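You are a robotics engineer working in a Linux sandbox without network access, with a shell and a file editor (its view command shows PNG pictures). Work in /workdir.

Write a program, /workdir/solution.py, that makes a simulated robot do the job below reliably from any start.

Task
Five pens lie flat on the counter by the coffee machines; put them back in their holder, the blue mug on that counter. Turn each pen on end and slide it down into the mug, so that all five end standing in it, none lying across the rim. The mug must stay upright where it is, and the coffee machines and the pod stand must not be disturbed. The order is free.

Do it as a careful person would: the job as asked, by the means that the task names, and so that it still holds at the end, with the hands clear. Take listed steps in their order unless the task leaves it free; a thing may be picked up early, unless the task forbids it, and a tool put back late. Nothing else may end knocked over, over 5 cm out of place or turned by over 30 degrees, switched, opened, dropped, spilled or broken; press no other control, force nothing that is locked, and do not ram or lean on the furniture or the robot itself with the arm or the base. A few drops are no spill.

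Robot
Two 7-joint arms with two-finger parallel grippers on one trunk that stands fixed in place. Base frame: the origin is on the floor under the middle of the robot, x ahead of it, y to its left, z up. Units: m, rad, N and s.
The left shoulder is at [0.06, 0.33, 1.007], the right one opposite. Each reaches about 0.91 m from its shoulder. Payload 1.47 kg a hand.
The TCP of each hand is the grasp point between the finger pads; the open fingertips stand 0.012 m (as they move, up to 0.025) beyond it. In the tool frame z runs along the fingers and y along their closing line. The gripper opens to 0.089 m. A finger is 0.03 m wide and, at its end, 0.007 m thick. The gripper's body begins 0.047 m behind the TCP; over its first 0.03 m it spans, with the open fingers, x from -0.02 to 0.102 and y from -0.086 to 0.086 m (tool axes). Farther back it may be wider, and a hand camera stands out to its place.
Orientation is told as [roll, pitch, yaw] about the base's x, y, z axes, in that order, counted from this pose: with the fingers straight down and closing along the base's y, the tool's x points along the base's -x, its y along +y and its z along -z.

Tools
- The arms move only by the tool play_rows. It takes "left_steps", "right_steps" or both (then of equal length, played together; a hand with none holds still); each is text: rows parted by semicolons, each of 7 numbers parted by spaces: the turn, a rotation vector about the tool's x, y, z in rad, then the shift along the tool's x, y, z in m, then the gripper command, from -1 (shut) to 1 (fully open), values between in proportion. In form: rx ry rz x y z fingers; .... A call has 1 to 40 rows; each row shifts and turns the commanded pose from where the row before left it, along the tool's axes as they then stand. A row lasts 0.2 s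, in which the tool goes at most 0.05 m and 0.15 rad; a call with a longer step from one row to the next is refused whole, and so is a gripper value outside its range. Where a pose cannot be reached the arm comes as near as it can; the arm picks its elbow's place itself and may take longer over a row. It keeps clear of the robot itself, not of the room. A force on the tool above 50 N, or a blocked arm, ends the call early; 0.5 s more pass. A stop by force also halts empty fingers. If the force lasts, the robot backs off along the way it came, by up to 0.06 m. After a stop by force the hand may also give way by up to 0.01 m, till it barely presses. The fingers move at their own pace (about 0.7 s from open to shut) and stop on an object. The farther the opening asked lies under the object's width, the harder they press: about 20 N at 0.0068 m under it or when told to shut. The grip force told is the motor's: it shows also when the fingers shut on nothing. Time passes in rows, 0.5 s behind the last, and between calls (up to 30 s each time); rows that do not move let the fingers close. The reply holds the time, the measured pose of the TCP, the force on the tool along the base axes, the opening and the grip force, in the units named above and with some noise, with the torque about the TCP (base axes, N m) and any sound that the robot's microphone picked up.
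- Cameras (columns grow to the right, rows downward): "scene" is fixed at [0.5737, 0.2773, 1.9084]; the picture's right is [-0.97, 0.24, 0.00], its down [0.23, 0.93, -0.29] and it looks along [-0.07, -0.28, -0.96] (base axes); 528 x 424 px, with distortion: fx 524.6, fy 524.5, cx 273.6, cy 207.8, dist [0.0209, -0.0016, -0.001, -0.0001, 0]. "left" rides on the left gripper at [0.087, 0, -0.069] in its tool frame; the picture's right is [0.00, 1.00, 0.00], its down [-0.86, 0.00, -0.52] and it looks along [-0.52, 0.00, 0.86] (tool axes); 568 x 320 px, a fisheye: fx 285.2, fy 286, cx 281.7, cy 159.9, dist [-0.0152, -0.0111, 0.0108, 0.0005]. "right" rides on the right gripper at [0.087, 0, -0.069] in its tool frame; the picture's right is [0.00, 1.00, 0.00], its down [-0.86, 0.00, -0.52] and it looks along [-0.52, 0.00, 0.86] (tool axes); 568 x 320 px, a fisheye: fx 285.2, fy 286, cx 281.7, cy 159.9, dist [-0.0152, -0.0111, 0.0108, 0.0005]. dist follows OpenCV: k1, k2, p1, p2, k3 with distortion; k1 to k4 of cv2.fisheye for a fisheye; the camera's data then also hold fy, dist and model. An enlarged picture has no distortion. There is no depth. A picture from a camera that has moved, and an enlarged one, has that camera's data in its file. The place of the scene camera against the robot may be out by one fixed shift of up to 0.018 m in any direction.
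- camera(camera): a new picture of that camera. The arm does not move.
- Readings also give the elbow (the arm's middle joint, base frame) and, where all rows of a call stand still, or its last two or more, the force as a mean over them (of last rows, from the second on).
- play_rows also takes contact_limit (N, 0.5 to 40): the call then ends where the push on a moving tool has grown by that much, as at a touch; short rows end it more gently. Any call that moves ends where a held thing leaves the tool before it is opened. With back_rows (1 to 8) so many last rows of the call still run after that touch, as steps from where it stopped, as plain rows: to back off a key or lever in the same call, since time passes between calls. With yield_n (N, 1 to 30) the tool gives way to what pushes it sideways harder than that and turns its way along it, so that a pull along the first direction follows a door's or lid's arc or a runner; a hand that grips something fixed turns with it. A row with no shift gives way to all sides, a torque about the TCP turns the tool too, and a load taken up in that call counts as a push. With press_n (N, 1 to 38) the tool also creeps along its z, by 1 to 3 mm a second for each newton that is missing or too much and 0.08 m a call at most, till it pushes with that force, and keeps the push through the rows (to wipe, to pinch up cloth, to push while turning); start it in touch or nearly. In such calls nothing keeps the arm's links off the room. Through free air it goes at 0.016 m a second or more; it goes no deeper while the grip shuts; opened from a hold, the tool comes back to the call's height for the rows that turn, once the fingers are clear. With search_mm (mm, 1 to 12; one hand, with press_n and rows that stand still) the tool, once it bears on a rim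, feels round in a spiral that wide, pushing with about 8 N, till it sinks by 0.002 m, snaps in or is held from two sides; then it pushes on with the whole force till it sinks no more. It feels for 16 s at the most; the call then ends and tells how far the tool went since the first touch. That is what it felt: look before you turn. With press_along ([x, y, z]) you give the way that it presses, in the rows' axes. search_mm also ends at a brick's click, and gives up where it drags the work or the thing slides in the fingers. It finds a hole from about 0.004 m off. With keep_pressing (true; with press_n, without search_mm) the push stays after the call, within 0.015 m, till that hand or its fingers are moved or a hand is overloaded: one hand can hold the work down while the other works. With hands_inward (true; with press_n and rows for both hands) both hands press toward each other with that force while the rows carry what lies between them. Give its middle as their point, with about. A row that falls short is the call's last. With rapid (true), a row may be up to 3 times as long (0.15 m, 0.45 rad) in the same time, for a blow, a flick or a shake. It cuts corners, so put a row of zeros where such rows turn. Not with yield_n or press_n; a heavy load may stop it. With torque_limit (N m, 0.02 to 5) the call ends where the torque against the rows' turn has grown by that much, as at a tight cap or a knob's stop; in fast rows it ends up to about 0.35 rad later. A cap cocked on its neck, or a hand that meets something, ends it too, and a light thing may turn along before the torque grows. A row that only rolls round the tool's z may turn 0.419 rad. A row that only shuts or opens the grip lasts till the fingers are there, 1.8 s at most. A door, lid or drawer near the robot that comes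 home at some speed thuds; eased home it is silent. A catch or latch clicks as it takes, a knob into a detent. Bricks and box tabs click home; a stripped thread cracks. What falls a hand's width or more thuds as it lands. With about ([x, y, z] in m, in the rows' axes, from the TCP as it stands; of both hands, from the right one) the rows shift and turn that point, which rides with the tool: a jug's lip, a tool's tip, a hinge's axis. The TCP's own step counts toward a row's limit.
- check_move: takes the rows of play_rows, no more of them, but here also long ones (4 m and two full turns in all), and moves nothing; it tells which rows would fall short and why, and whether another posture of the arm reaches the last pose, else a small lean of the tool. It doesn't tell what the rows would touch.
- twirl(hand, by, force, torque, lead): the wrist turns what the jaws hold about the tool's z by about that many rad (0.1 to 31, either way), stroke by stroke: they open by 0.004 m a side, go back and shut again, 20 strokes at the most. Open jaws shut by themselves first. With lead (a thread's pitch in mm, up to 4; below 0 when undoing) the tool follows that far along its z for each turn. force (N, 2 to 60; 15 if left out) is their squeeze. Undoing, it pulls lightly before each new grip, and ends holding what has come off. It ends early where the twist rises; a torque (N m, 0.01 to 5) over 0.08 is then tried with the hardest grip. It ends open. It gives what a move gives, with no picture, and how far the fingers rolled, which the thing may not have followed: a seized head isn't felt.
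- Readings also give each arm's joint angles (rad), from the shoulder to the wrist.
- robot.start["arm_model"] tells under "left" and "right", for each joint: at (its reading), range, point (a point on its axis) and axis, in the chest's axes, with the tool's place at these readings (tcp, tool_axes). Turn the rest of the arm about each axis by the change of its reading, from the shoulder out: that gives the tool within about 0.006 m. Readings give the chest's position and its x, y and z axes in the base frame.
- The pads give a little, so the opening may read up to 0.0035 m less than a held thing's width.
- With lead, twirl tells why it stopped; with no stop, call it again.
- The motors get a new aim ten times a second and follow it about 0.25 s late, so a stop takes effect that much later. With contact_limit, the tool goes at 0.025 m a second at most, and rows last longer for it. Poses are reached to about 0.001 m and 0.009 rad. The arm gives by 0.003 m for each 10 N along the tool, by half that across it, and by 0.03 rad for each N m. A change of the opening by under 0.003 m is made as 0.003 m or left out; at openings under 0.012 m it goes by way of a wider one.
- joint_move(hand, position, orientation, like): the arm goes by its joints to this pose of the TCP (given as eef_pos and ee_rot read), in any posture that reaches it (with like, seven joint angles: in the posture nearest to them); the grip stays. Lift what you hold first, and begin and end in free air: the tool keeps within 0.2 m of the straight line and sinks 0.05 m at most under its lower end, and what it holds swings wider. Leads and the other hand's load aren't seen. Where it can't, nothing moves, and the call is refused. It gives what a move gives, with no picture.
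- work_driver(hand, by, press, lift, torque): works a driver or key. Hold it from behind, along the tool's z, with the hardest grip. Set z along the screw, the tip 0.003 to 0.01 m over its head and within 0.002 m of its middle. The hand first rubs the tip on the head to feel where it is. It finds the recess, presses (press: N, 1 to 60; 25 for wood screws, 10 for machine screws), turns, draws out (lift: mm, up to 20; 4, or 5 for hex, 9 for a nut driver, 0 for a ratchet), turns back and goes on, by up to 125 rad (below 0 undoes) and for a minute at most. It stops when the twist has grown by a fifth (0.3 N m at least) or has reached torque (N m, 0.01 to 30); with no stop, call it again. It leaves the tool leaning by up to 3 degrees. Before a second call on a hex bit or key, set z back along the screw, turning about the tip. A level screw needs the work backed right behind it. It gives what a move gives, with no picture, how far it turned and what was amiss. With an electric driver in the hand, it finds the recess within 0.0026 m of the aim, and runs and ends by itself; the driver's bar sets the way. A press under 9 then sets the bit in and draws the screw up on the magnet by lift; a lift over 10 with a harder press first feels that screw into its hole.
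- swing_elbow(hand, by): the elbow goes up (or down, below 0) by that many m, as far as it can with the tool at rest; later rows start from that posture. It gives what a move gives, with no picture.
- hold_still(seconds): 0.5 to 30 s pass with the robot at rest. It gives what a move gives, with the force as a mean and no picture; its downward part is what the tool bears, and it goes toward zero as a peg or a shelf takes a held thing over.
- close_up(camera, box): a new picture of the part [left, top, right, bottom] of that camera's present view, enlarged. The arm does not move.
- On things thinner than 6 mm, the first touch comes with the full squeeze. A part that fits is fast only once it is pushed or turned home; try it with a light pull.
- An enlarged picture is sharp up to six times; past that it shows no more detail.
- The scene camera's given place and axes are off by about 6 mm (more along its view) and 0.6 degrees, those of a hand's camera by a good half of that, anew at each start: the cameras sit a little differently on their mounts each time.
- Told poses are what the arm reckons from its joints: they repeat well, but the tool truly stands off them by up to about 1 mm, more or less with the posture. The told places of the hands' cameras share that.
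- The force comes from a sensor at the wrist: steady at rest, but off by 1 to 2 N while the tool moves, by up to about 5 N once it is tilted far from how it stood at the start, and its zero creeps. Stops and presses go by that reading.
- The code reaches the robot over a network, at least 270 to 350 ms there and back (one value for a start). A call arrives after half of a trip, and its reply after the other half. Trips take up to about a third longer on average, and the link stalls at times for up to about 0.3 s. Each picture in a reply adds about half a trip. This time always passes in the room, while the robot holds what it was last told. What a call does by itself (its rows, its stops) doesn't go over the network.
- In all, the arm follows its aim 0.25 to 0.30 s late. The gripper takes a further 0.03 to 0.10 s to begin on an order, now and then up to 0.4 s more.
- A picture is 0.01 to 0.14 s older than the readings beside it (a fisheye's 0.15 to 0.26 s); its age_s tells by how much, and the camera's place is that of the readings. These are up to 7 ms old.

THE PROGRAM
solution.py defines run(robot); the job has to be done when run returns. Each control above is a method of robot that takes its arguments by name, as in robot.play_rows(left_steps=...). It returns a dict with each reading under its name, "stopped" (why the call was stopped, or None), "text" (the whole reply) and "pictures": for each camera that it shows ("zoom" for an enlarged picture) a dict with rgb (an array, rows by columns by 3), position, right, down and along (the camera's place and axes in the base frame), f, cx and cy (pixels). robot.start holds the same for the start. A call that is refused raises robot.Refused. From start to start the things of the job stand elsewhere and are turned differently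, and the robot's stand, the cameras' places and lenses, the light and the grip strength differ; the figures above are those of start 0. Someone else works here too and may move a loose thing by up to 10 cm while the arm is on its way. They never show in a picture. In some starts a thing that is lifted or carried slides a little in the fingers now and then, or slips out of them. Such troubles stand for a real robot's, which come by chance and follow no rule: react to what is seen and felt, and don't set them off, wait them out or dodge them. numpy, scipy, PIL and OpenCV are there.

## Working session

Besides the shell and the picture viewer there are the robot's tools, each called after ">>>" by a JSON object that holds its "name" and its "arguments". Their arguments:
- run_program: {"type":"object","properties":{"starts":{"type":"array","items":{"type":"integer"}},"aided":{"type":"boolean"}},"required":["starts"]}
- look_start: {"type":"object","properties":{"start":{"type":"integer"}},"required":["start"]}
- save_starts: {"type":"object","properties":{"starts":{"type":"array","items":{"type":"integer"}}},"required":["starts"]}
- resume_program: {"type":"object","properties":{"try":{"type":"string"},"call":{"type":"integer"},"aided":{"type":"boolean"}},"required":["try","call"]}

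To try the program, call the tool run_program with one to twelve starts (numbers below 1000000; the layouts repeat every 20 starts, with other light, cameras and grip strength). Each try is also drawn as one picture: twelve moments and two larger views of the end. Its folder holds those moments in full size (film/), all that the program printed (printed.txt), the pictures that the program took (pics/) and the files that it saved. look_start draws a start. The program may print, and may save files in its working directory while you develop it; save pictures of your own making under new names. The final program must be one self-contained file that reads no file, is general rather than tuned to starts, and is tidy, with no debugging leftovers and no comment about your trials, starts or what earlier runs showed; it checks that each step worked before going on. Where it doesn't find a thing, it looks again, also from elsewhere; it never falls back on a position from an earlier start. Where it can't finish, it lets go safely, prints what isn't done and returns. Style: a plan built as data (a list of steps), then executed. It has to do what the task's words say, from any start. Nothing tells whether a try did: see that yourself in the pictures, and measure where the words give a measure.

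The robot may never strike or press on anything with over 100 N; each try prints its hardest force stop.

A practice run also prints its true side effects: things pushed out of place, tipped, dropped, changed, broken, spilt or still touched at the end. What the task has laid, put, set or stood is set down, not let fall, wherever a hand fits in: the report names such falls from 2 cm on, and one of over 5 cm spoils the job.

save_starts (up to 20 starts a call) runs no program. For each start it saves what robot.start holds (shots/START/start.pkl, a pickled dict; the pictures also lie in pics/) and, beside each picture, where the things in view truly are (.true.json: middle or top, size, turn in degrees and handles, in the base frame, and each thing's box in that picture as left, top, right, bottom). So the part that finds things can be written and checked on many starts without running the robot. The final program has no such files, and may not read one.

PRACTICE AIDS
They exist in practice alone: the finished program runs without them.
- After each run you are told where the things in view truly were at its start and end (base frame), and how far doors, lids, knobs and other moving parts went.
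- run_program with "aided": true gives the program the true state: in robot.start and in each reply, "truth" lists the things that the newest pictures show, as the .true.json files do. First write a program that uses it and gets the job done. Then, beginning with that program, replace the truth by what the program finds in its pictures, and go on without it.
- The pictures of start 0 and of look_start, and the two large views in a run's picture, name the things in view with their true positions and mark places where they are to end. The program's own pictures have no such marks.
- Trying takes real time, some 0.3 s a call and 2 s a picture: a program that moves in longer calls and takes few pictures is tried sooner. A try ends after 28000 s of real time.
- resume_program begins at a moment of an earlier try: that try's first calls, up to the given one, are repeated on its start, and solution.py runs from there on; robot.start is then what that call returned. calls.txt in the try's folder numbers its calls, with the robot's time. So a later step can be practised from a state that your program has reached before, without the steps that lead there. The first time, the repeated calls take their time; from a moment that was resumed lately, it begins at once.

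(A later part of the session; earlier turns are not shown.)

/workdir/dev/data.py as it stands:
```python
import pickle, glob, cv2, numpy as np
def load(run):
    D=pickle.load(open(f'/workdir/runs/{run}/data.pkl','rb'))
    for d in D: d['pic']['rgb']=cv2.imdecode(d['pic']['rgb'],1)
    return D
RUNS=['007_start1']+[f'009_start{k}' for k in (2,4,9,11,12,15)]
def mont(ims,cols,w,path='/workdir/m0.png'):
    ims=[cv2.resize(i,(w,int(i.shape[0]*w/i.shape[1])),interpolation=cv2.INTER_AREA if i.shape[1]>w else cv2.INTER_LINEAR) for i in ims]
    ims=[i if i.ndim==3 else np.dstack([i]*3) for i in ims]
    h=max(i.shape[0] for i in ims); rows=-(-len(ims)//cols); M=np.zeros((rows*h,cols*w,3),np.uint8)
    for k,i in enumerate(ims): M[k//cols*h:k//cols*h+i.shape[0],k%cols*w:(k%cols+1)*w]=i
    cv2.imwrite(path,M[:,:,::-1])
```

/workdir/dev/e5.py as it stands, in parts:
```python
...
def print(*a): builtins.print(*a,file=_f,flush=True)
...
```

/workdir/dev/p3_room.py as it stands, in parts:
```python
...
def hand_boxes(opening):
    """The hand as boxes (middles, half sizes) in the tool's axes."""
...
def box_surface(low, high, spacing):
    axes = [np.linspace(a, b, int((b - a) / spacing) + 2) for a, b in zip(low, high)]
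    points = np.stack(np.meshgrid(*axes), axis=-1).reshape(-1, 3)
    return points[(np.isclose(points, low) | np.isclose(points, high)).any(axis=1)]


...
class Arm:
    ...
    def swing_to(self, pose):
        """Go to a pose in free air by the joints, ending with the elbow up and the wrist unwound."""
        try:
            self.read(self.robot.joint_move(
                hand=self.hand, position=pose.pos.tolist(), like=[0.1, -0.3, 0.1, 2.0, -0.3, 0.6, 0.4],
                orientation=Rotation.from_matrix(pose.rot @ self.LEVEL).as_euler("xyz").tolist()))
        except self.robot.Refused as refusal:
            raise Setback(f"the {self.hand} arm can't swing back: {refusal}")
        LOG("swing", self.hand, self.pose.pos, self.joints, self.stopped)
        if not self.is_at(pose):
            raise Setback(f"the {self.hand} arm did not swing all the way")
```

```bash
cd /workdir/dev; cat > p2_see.py <<'E'
# ---------------------------------------------------------------- seeing

class View:
    """One picture, freed of its camera's colour cast, to be read at points of the room."""

    def __init__(self, picture, eye_error=(0, 0, 0)):
        self.camera = picture
        self.eye = np.add(picture["position"], eye_error)
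        self.axes = np.array([picture[name] for name in ("right", "down", "along")])
        rgb = picture["rgb"].astype(np.float32)
        pale = rgb.min(axis=2)
        grey = np.median(rgb[pale >= np.percentile(pale, 60)], axis=0)
        self.colours = cv2.GaussianBlur(rgb / np.maximum(grey, 1), (0, 0), 0.6)

    def pixels(self, points):
        x, y, z = np.moveaxis(np.float32((points - self.eye) @ self.axes.T), -1, 0)
        off_axis = np.hypot(x, y) + 1e-9
        dist = self.camera.get("dist", np.zeros(4))
        if self.camera.get("model") == "fisheye":
            radius, terms = np.arctan2(off_axis, z), dist[:4]
        else:
            radius, terms = np.minimum(off_axis / np.maximum(z, 1e-3), 1.5), dist[:2]
        scale = radius * np.polyval(np.float32([*terms[::-1], 1]), radius ** 2) / off_axis
        return np.stack([self.camera["cx"] + self.camera["f"] * scale * x,
                         self.camera["cy"] + self.camera.get("fy", self.camera["f"]) * scale * y], axis=-1)

    def hide(self, points):
        """Blank out the part of the picture that a convex body covers."""
        mask = np.zeros(self.colours.shape[:2], np.uint8)
        cv2.fillConvexPoly(mask, cv2.convexHull(np.int32(self.pixels(points).round())), 1)
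        self.colours[mask > 0] = np.nan

    def read(self, points):
        """The colours at rows of points; not a number where nothing can be seen."""
        return cv2.remap(self.colours, np.float32(self.pixels(points)), None, cv2.INTER_LINEAR,
                         borderMode=cv2.BORDER_CONSTANT, borderValue=(np.nan,) * 3)

    def blueness(self, points):
        """About 1 on the mug's glaze and 0 on grey things."""
        red, green, blue = np.moveaxis(self.read(points), -1, 0)
        return np.clip((blue - np.maximum(red, green)) / (0.15 * blue + 0.2), 0, 1.2)

    def woodiness(self, points):
        """About 1 on the counter's wooden border and 0 on grey things."""
        red, _, blue = np.moveaxis(self.read(points), -1, 0)
        return np.clip((red - blue) / (0.4 * red + 0.05), 0, 1)


def mean_seen(values, axis, least=0.5):
    """The mean of what could be seen, drawn toward zero where that is under the least share."""
    return np.nan_to_num(values).mean(axis) / np.maximum(np.isfinite(values).mean(axis), least)


def mount_error(sightings):
    """How far a hand's camera sits off its told place, by the outline of the wide open fingers."""
    outline = np.array([(0.015, 0.007, -0.003), (0.015, 0.007, 0.0097), (0.015, 0, 0.0097),
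                        (-0.015, 0, 0.0097), (-0.015, 0, -0.013)]) + (0, FULL_OPENING / 2, 0)
    edge = np.vstack([np.linspace(a, b, 10)[1:-1] for a, b in zip(outline, outline[1:])])
    outward = np.repeat([(0, 1, 0), (0, 0, 1), (0, -0.7, 0.7), (-0.7, -0.7, 0)], 8, axis=0)
    edge, outward = (np.vstack([half, half * (1, -1, 1)]) for half in (edge, outward))
    error = np.zeros(3)
    for margin, reach, step in ((0.0015, 0.01, 0.001), (0.0006, 0.0012, 0.0003)):
        errors = grid(*(around(part, reach, step) for part in error))
        contrast = 0
        for view, pose in sightings:
            inside, outside = (view.read(pose.to_base(edge + way * margin * outward - errors[:, None])).mean(axis=2)
                               for way in (-1, 1))
            contrast += mean_seen((outside - inside) / (outside + inside + 0.1), 1)
        error = errors[contrast.argmax()]
    return error


def find_corner(views):
    """The front left corner of the counter, where its two wooden borders meet, or None."""
    def border(outward, line, offsets):
        places = line + np.multiply.outer(offsets, outward)[:, None]
        rise = mean_seen(np.hstack([view.woodiness(places + 0.005 * outward) - view.woodiness(places - 0.005 * outward)
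                                    for view in views]), 1, 0.2)
        return offsets[rise.argmax()], rise.max()

    back, front_fit = border(-AHEAD, grid([0], around(0, 0.2, 0.005), [COUNTER_Z]), -around(0.6, 0.25, 0.002))
    left, left_fit = border(LEFT, grid(around(0.13 - back, 0.07, 0.005), [0], [COUNTER_Z]), around(0.3, 0.25, 0.002))
    return np.array([-back - TRIM_WIDTH, left, COUNTER_Z]) if min(front_fit, left_fit) > 0.3 else None


def mug_match(view, middles, margin):
    """For a mug at each of these places: how much bluer its outline is inside than outside."""
    facing = heading_of(view.eye - middles)[:, None]
    near, far, sides = np.arange(-60, 61, 10), np.arange(90, 271, 10), np.tile([-85, 85], 8)
    heights = np.repeat(np.linspace(COUNTER_Z + 0.02, RIM_Z - 0.01, 8), 2)

    def blue(radius, angles, z):
        return view.blueness(middles[:, None] + radius * level(facing + deg(angles)) + np.multiply.outer(z, UP))

    return mean_seen(np.hstack([
        blue(MUG_BORE + margin, near, RIM_Z) - blue(MUG_BORE - margin, near, RIM_Z),
        blue((MUG_BORE + MUG_RADIUS) / 2, far, RIM_Z)
        - (blue(MUG_BORE - margin, far, RIM_Z) + blue(MUG_RADIUS + margin, far, RIM_Z)) / 2,
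        blue(MUG_RADIUS - margin, sides, heights) - blue(MUG_RADIUS + margin, sides, heights)]), 1, 0.6)


def locate_mug(view, near, reach):
    """Where a view shows the mug's axis within reach of a place, or None."""
    for margin, step in ((0.007, 0.005), (0.004, 0.0015), (0.0025, 0.0005)):
        middles = grid(around(near[0], reach, step), around(near[1], reach, step), [0])
        near, reach = middles[mug_match(view, middles, margin).argmax()], 2 * step
    LOG("mug", near, mug_match(view, near[None], 0.004)[0])
    return near if mug_match(view, near[None], 0.004)[0] > 0.3 else None


def find_handle(views, middle):
    """The heading of the mug's handle, in views that have the mug's body blanked out."""
    headings = deg(np.arange(0, 360, 3.0))
    lines = np.array([handle_line(middle, heading) for heading in headings])
    return headings[sum(np.nansum(view.blueness(lines) - 0.4, axis=1) for view in views).argmax()]


def pen_match(view, middle, axis, side, alongs, acrosses):
    """The signs of a barrel, of a cap, and of a barrel too long, for pens at a grid of offsets.

    A barrel is a stripe paler than both its sides, a cap a dark one of another colour than they.
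    """
    along_step, across_step = alongs[1] - alongs[0], acrosses[1] - acrosses[0]
    stations = np.arange(-PEN_LENGTH / 2 - 0.01, PEN_LENGTH / 2 - 1e-6, along_step) + along_step / 2
    lanes = around(0, 0.0095, across_step)
    line = middle + np.outer(alongs[0] + stations[0] + along_step * np.arange(len(alongs) + len(stations) - 1), axis)
    slant = unit(line - view.eye) @ axis        # seen aslant, the pen's skin lies farther along than its axis
    line += np.outer(0.8 * PEN_RADIUS * np.clip(slant / np.sqrt(1.001 - slant ** 2), -2, 2), axis)
    across = acrosses[0] + lanes[0] + across_step * np.arange(len(acrosses) + len(lanes) - 1)
    strip = np.log(view.read(line[:, None] + np.outer(across, side)) + 0.1)
    strip = sliding_window_view(strip, len(lanes), axis=1)
    inner, *sides = (strip[..., where].mean(axis=-1) for where in (abs(lanes) < 0.0042, lanes > 0.0065, lanes < -0.0065))
    pale = inner.min(axis=-1)
    barrel = np.minimum(np.tanh((pale - np.min(sides, axis=-1)).min(axis=0) / 0.12), (pale + 0.7) / 0.3)
    cap = np.minimum(np.tanh(np.linalg.norm(inner - sides, axis=-1).min(axis=0) / 0.5), (-0.25 - pale) / 0.3)
    beyond, on_cap = stations < -PEN_LENGTH / 2, stations > PEN_LENGTH / 2 - CAP_LENGTH
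    return [mean_seen(sliding_window_view(np.maximum(signs, -0.3), len(stations), axis=0)[..., where], -1, 0.6)
            for signs, where in ((barrel, ~beyond & ~on_cap), (cap, on_cap), (barrel, beyond))]


def lying_matches(view, middle, headings, reach, steps):
    """Scores, middles and headings of the lying pens that a view suggests around a middle."""
    alongs, acrosses = around(0, reach, steps[0]), around(0, reach, steps[1])
    for heading in headings:
        axis, side = level(heading), level(heading + np.pi / 2)
        barrel, cap, beyond = pen_match(view, middle, axis, side, alongs, acrosses)
        score = (barrel + cap + np.minimum(barrel, cap)) / 3 - 0.1 * np.maximum(beyond, 0)
        for i, j in np.argwhere((score > 0.3) & (score == ndimage.maximum_filter(score, 7))):
            yield score[i, j], middle + alongs[i] * axis + acrosses[j] * side, heading


def refine_pen(view, pen, reach, swing):
    """The score and the ends of the lying pen that fits best near a given one; no fit scores 0."""
    score, middle, heading = 0, pen.mean(axis=0), heading_of(pen[1] - pen[0])
    for turn, steps in ((deg(2), (0.002, 0.001)), (deg(0.5), (0.001, 0.0005))):
        score, middle, heading = max(lying_matches(view, middle, around(heading, swing, turn), reach, steps),
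                                     key=itemgetter(0), default=(0, middle, heading))
        reach, swing = 0.004, turn
    return score, pen_along(middle, level(heading))


def distinct(finds, margin):
    """Of scored pens, the best one at each place."""
    kept = []
    for score, pen in sorted(finds, key=itemgetter(0), reverse=True):
        if all((segment_distance(np.linspace(*pen, 15), *other) < margin).mean() < 0.6 for _, other in kept):
            kept.append((score, pen))
    return kept


def find_pens(view, corner):
    """The scores and the ends of the pens that a view shows lying on the counter."""
    middle = with_z(corner + (FREE_DEPTH / 2, -FREE_WIDTH / 2, 0), PEN_Z)
    matches = lying_matches(view, middle, deg(np.arange(0, 360, 4.0)), 0.38, (0.005, 0.002))
    finds = [(score, pen_along(place, level(heading))) for score, place, heading in matches if on_counter(place, corner)]
    return [refine_pen(view, pen, 0.006, deg(4)) for _, pen in distinct(finds, 0.012)[:10]]


def held_pen(view, pose, grasp, held):
    """A held pen's ends in the tool's axes, after any turn between the pads; None if not seen."""
    pinch = held[0] + grasp.inset * unit(held[1] - held[0])
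    finds = []
    for angle in deg(np.arange(-8, 30, 0.5)):
        turned = pinch + Rotation.from_rotvec([0, -angle, 0]).apply(held - pinch)
        ends = pose.to_base(turned)
        barrel, cap, beyond = pen_match(view, ends.mean(axis=0), grasp.sense * unit(ends[1] - ends[0]), pose.rot[:, 1],
                                        np.array([0, 0.001]), around(0, 0.002, 0.001))
        score = 0.7 * barrel + 0.3 * cap if grasp.sense > 0 else barrel - 0.25 * beyond
        finds.append((score[0].max() - 0.05 * abs(angle), turned))
    score, turned = max(finds, key=itemgetter(0))
    LOG("held", score, np.degrees(np.arctan2(*(turned[1] - turned[0])[[2, 0]]) - np.arctan2(*(held[1] - held[0])[[2, 0]])))
    return turned if score > 0.4 else None
E
cat > p1_head.py <<'E'
"""Stand the five pens that lie on the counter in the blue mug.

Each pen is pinched near one end with the hand leaning along it, so that half a
roll of the wrist turns it on end. It is lowered till it touches the mug's floor
and let go leaning away from the robot, which keeps the near side free for the
next one. A pen that lies awkwardly is first laid where there is room for that.
"""
import itertools
from operator import itemgetter
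from typing import NamedTuple

import cv2
import numpy as np
from numpy.lib.stride_tricks import sliding_window_view
from scipy import ndimage
from scipy.spatial.transform import Rotation

deg = np.radians
AHEAD, LEFT, UP = np.eye(3)

# Sizes in metres; heights are in the base frame.
COUNTER_Z, TRIM_WIDTH = 0.91, 0.012
PEN_COUNT, PEN_LENGTH, CAP_LENGTH, PEN_RADIUS = 5, 0.14, 0.04, 0.0055
PEN_Z = COUNTER_Z + PEN_RADIUS
MUG_RADIUS, MUG_BORE, HANDLE_REACH = 0.039, 0.035, 0.078
RIM_Z, MUG_FLOOR_Z = COUNTER_Z + 0.095, COUNTER_Z + 0.0055
OVER_PENS_Z = MUG_FLOOR_Z + PEN_LENGTH + 0.012

# What stands behind the pens, as boxes from the counter's front left corner.
FIXTURES = [
    ((0.255, -0.29, 0.000), (0.55, 0.00, 0.035)),       # drip trays
    ((0.275, -0.29, 0.200), (0.55, 0.00, 0.340)),       # brewer heads
    ((0.380, -0.29, 0.000), (0.55, 0.00, 0.200)),       # brewer backs
    ((0.260, -0.14, 0.030), (0.40, 0.00, 0.190)),       # carafe
    ((0.210, -0.045, 0.04), (0.27, 0.00, 0.180)),       # carafe handle
    ((0.305, -0.51, 0.000), (0.52, -0.29, 0.350)),      # pod stand
    ((-0.02, 0.200, 0.000), (0.55, 0.22, 0.500)),       # side of the fridge
]
FREE_DEPTH, FREE_WIDTH = 0.28, 0.62     # the bare counter between that corner and the sink

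SIDE = {"left": 1, "right": -1}
FULL_OPENING, PICK_OPENING, RELEASE_OPENING, SHUT = 0.089, 0.028, 0.021, 0.0
FINGER_CORNER = np.array([-0.015, 0.0, 0.0246])     # lowest point of a leaning hand, tool axes
ARM_REACH, WRIST_LENGTH, WRIST_OFFSET = 0.64, 0.247, 0.076


class Setback(Exception):
    """A step did not work out; the plan is made anew from a fresh look."""


# ---------------------------------------------------------------- geometry

class Pose(NamedTuple):
    pos: np.ndarray
    rot: np.ndarray

    def to_base(self, points):
        return np.asarray(points) @ self.rot.T + self.pos

    def to_tool(self, points):
        return (np.asarray(points) - self.pos) @ self.rot

    def shifted(self, by):
        return Pose(self.pos + by, self.rot)

    def at_height(self, z):
        return self.shifted((z - self.pos[2]) * UP)

    def rolled(self, angle):
        return Pose(self.pos, self.rot @ Rotation.from_rotvec([0, 0, angle]).as_matrix())

    def is_near(self, other, distance, angle):
        turn = Rotation.from_matrix(self.rot.T @ other.rot).magnitude()
        return np.linalg.norm(self.pos - other.pos) < distance and turn < angle


def unit(vector):
    return vector / np.linalg.norm(vector, axis=-1, keepdims=True)


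def level(angle):
    """Level unit vectors with the given headings."""
    return np.stack([np.cos(angle), np.sin(angle), np.zeros_like(angle)], axis=-1)


def heading_of(vector):
    return np.arctan2(vector[..., 1], vector[..., 0])


def wrap(angle):
    return (angle + np.pi) % (2 * np.pi) - np.pi


def with_z(point, z):
    return np.array([point[0], point[1], z])


def around(value, reach, step):
    return value + step * np.arange(-round(reach / step), round(reach / step) + 1)


def grid(xs, ys, zs):
    return np.stack(np.meshgrid(xs, ys, zs), axis=-1).reshape(-1, 3)


def leaning_hand(heading, lean):
    """Tool axes with the fingers leaning from straight down toward a heading, camera on top."""
    along = np.sin(lean) * level(heading) - np.cos(lean) * UP
    across = np.cos(lean) * level(heading) + np.sin(lean) * UP
    return np.column_stack([across, np.cross(along, across), along])


def interpolate(path, shift, turn):
    """The poses along a path, after its first, at most a shift and a turn apart."""
    poses = []
    for a, b in zip(path, path[1:]):
        rotvec = Rotation.from_matrix(a.rot.T @ b.rot).as_rotvec()
        count = int(np.ceil(max(np.linalg.norm(b.pos - a.pos) / shift, np.linalg.norm(rotvec) / turn, 1)))
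        shares = np.arange(1, count + 1)[:, None] / count
        poses += map(Pose, a.pos + shares * (b.pos - a.pos), a.rot @ Rotation.from_rotvec(shares * rotvec).as_matrix())
    return poses


def segment_distance(points, a, b):
    share = np.clip((points - a) @ (b - a) / ((b - a) @ (b - a)), 0, 1)
    return np.linalg.norm(points - a - share[..., None] * (b - a), axis=-1)


def pen_along(middle, axis):
    """A pen as its two ends, the capped one last."""
    return middle + np.outer([-PEN_LENGTH / 2, PEN_LENGTH / 2], axis)


def handle_line(middle, heading):
    """Points along the mug's handle."""
    bend = deg(np.linspace(-80, 80, 11))[:, None]
    reach = MUG_RADIUS + (HANDLE_REACH - MUG_RADIUS - 0.005) * np.sqrt(np.cos(bend))
    return middle + reach * level(heading) + (COUNTER_Z + 0.054 + 0.026 * np.sin(bend)) * UP


def mug_wall(middle, radius, rings):
    return np.vstack([middle + radius * level(deg(np.arange(0, 360, 10))) + z * UP
                      for z in np.linspace(COUNTER_Z, RIM_Z - 0.002, rings)])


def on_counter(place, corner):
    return -0.01 < place[0] - corner[0] < FREE_DEPTH and -0.08 < corner[1] - place[1] < FREE_WIDTH


E
cat > t_held.py <<'E'
exec(open('p1_head.py').read()); exec(open('p2_see.py').read()); exec(open('p3_room.py').read())
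from data import *
import time,sys,types
def LOG(*a): global last; last=a
LEVEL=np.diag([-1.,1,-1])
def calib(k):
    S=pickle.load(open(f'../shots/{k}/start.pkl','rb'))
    return {h:mount_error([(View(S['pictures'][h]),Pose(np.array(S[h+'_eef_pos']),Rotation.from_euler('xyz',S[h+'_ee_rot']).as_matrix()@LEVEL))]) for h in SIDE}
def mk(d,C,w):
    if d['cam']=='scene': return View(d['pic'])
    P=Pose(*d['poses'][d['cam']]); v=View(d['pic'],P.rot@C[d['cam']])
    m,h=hand_boxes(w)
    for a,b in list(zip(m,h))[:3]: v.hide(P.to_base(box_surface(a-b,a+b,0.02)))
    return v
if __name__=='__main__':
 for r in RUNS:
    D=load(r); print(r); C=calib(int(r[9:]))
    V=[mk(d,C,0.028) for d in D[:3]]; T=D[0]['truth']
    corner=find_corner(V[1:]); red=[o for o in T if o['name']=='red pen'][0]; m=[o for o in T if 'blue mug' in o['name']][0]
    ms=[locate_mug(v,np.array([0.7,0,0]),0.25) for v in V]; mid=np.mean(ms[1:],0); V[0].eye+=mid-ms[0]
    for v,q in zip(V,[mid]+ms[1:]): v.hide(mug_wall(q,0.042,2))
    print('  corner err',np.round(corner-red['centre']-(-0.16,0.19,0),3),'handle',np.degrees(find_handle(V,mid)).round(),m['yaw']%360)
    t=time.time(); F=distinct([f for v in V for f in find_pens(v,corner)],0.015)
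    true=[pen_along(with_z(o['centre'],PEN_Z),level(deg(o['yaw']-90))) for o in T if o['name'].endswith('pen') and o['centre'][2]<0.92]; out=[]
    for s,pen in F:
        e=min([pen-q for q in true],key=lambda e:np.abs(e).max(),default=np.ones((2,3)))
        out.append('%.2f(%.0f,%.0f)'%(s,*e.mean(0)[:2]*1000) if np.abs(e).max()<0.03 else 'X%.2f[%.2f,%.2f]'%(s,*pen.mean(0)[:2]))
    print('  %.1fs'%(time.time()-t),*out[:10]); out=[]; out2=[]
    for d in D:
        if d['tag'] in('hover','low'):
            P=Pose(*d['poses'][d['cam']]); ps=[o for o in d['truth'] if o['name'].endswith('pen') and o['centre'][2]<0.92]
            o=min(ps,key=lambda o:abs(P.to_tool(o['centre'])[1])); q=pen_along(with_z(o['centre'],PEN_Z),level(deg(o['yaw']-90)))
            s,pen=refine_pen(mk(d,C,0.028),q+(0.004,-0.003,0),0.025 if d['tag']=='hover' else 0.008,deg(8)); e=(pen-q)*1000
            out2.append('%s%.2f(%.0f,%.1f,%.1f)'%(d['tag'][0],s,e[0,0],e[0,1],e[1,1]))
        if d['tag'] not in('gripped','lifted','over'): continue
        P=Pose(*d['poses'][d['cam']]); held=d['held']; mid=P.to_base(held.mean(0))
        ps=[o for o in d['truth'] if o['name'].endswith('pen')]
        if not ps: continue
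        o=min(ps,key=lambda q:np.linalg.norm(q['centre']-mid)); off=P.to_tool(o['centre'])-held.mean(0); ax=unit(held[1]-held[0])
        if d['tag']=='gripped': sense=1 if level(deg(o['yaw']-90))@(P.rot@ax)>0 else -1; continue
        held_pen(mk(d,C,0.01),P,types.SimpleNamespace(inset=0.018,sense=sense),held)
        perp=off@np.array([-ax[2],0,ax[0]])
        if sense<0: out.append('%s %.1f/%.1f(%.2f)'%(d['tag'][0],np.degrees(perp/0.052),last[2],last[1]))
    print('  ',*out2); print('  ',*out)
E
python3 t_held.py
```

```text
007_start1
  corner err [ 0.007  0.002 -0.005] handle 228.0 229.0
  8.0s 0.97(0,1) 0.95(0,1) 0.91(1,3) 0.91(0,-0) 0.82(-1,-0) X0.55[0.58,-0.24] X0.42[0.83,0.31] X0.34[0.59,0.36] X0.33[0.61,0.34] X0.32[0.83,0.12]
   h0.93(0,-0.1,1.1) l0.77(-1,0.0,0.0) h0.98(0,-0.1,1.1) l0.75(-1,-0.6,0.6) h0.98(0,0.4,1.6) l0.71(-1,-6.1,2.4) h0.97(0,0.5,0.5) l0.78(-1,-0.5,-0.5) h0.94(1,1.0,1.0) l0.97(-0,1.1,-0.1) h0.93(2,1.8,4.2) l0.90(1,1.9,3.1) h0.94(1,5.1,3.9) l0.77(-0,3.2,-0.5)
   l 1.5/0.5(0.98) o -0.2/-5.5(1.01) l 0.7/-0.5(1.01) o -1.2/-1.5(0.86)
009_start2
  corner err [ 0.005 -0.002 -0.005] handle 180.0 182.0
  8.1s 0.96(-3,-0) 0.93(-4,0) 0.89(-1,6) 0.86(-2,-9) 0.85(-1,-7) X0.51[0.55,0.05] X0.48[0.55,0.10] X0.44[0.53,-0.25] X0.39[0.57,0.27] X0.37[0.60,0.16]
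   h0.92(-2,1.7,-0.7) l0.82(-3,-0.9,-2.1) h0.98(-2,0.5,0.5) l0.85(-3,-7.8,0.8)
  
009_start4
  corner err [ 0.009  0.002 -0.005] handle 63.0 61.0
  8.0s 0.97(3,1) 0.95(-0,-2) 0.93(2,2) 0.91(0,-1) X0.58[0.81,0.25] 0.57(2,-4) X0.55[0.53,-0.29] X0.46[0.81,0.21] X0.45[0.81,0.22] X0.40[0.55,-0.09]
   h0.93(0,-2.6,-1.4) l0.69(-1,-7.0,0.3) h0.95(-0,-2.1,-0.9) l0.76(-1,-7.6,0.9) h0.96(-1,-2.8,-1.5) l0.00(4,-3.0,-3.0) h0.00(4,-3.0,-3.0) l0.43(-4,-7.0,2.4) h0.96(2,0.4,1.6) l0.90(1,-1.2,1.2) h0.94(2,0.4,1.6) l0.97(1,0.5,0.5)
   l 3.1/27.0(0.88) o 5.6/26.5(1.00) l -0.3/-0.5(0.98) o 0.5/1.0(0.97) l 1.1/1.0(0.96) o 2.7/-6.5(0.88)
009_start9
  corner err [ 0.007  0.    -0.005] handle 324.0 324.0
  7.8s 0.98(1,5) 0.94(1,4) 0.94(-0,-2) 0.91(1,-1) 0.89(1,2) X0.58[0.81,0.25] X0.55[0.53,-0.31] 0.38(-20,17) X0.33[0.80,0.24] 0.32(10,20)
   h0.92(1,2.0,2.0) l0.76(-1,0.9,2.1) h0.97(1,1.9,3.1) l0.73(-0,1.9,3.1) h0.97(-1,2.5,2.5) l0.92(-1,2.0,2.0) h0.94(1,2.5,2.5) l0.97(-1,2.0,2.0)
   l 0.1/0.5(0.97) o -0.2/-6.0(0.91) l -0.1/-2.5(0.98) o 0.3/1.0(0.98)
009_start11
  corner err [ 0.007 -0.004 -0.005] handle 270.0 270.0
  7.7s 0.98(2,-2) 0.94(1,-4) 0.92(-2,-6) 0.91(0,-4) 0.89(-1,-1) X0.41[0.53,-0.22] X0.39[0.76,0.30] X0.33[0.79,0.12] X0.33[0.81,0.28] X0.32[0.80,0.21]
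   h0.92(0,-1.6,-0.4) l0.76(-2,-7.8,2.0) h0.97(-1,-1.1,0.1) l0.74(-2,-7.8,2.0)
  
009_start12
  corner err [ 0.009 -0.002 -0.005] handle 87.0 89.0
  7.4s 0.96(0,1) 0.95(1,0) 0.92(0,1) 0.75(0,1) 0.61(1,-7) X0.57[0.81,0.25] X0.52[0.53,-0.29] X0.36[0.75,0.24] X0.33[0.81,0.16] X0.31[0.79,0.07]
   h0.92(0,-0.6,0.6) l0.80(-1,-0.1,1.1) h0.97(0,-0.7,1.7) l0.74(-1,-6.2,3.5) h0.96(0,-0.6,0.6) l0.75(-1,0.0,0.0) h0.93(-0,-0.7,1.7) l0.90(-1,0.1,1.3) h0.90(1,1.0,1.0) l0.96(-1,0.6,-0.6)
   l -0.0/1.0(1.02) o 0.5/1.5(1.02) l 1.4/3.0(1.01) o 3.3/-0.5(1.02)
009_start15
  corner err [ 0.007 -0.002 -0.005] handle 66.0 66.0
  7.7s 0.98(-0,2) 0.97(-0,0) 0.94(-1,1) 0.91(-2,-2) 0.89(-2,-3) X0.49[0.53,-0.29] X0.41[0.77,0.31] X0.39[0.81,0.28] X0.37[0.58,0.25] X0.37[0.57,-0.26]
   h0.95(-0,-2.5,1.2) l0.73(-1,-0.1,1.1) h0.95(-0,-2.0,1.6) l0.74(-1,-5.7,2.8) h0.98(-1,1.4,1.4) l0.79(-1,-7.4,3.6) h0.98(-1,-1.4,1.1) l0.73(-1,7.7,-0.9) h0.96(-1,2.7,0.3) l0.97(-0,2.5,1.2) h0.96(-1,-2.2,0.2) l0.90(-2,-2.5,-0.1) h0.96(-2,-2.7,-0.3) l0.79(-5,13.8,-10.2)
   l 2.9/2.0(0.96) o 3.5/-8.0(1.03)
```

```bash
cd /workdir/dev; python3 -c "
from data import *
D=load('009_start4')
i=[k for k,d in enumerate(D) if d['tag']=='hover'][3]
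E=load('009_start15'); j=[k for k,d in enumerate(E) if d['tag']=='hover'][-1]
print([d['tag'] for d in D[i:i+6]],[d['tag'] for d in E[j:j+6]])
mont([d['pic']['rgb'] for d in D[i:i+6]+E[j:j+6]],3,568)
"
```

```text
['hover', 'low', 'gripped', 'lifted', 'over', 'watch'] ['hover', 'low', 'after', 'survey', 'after']
```

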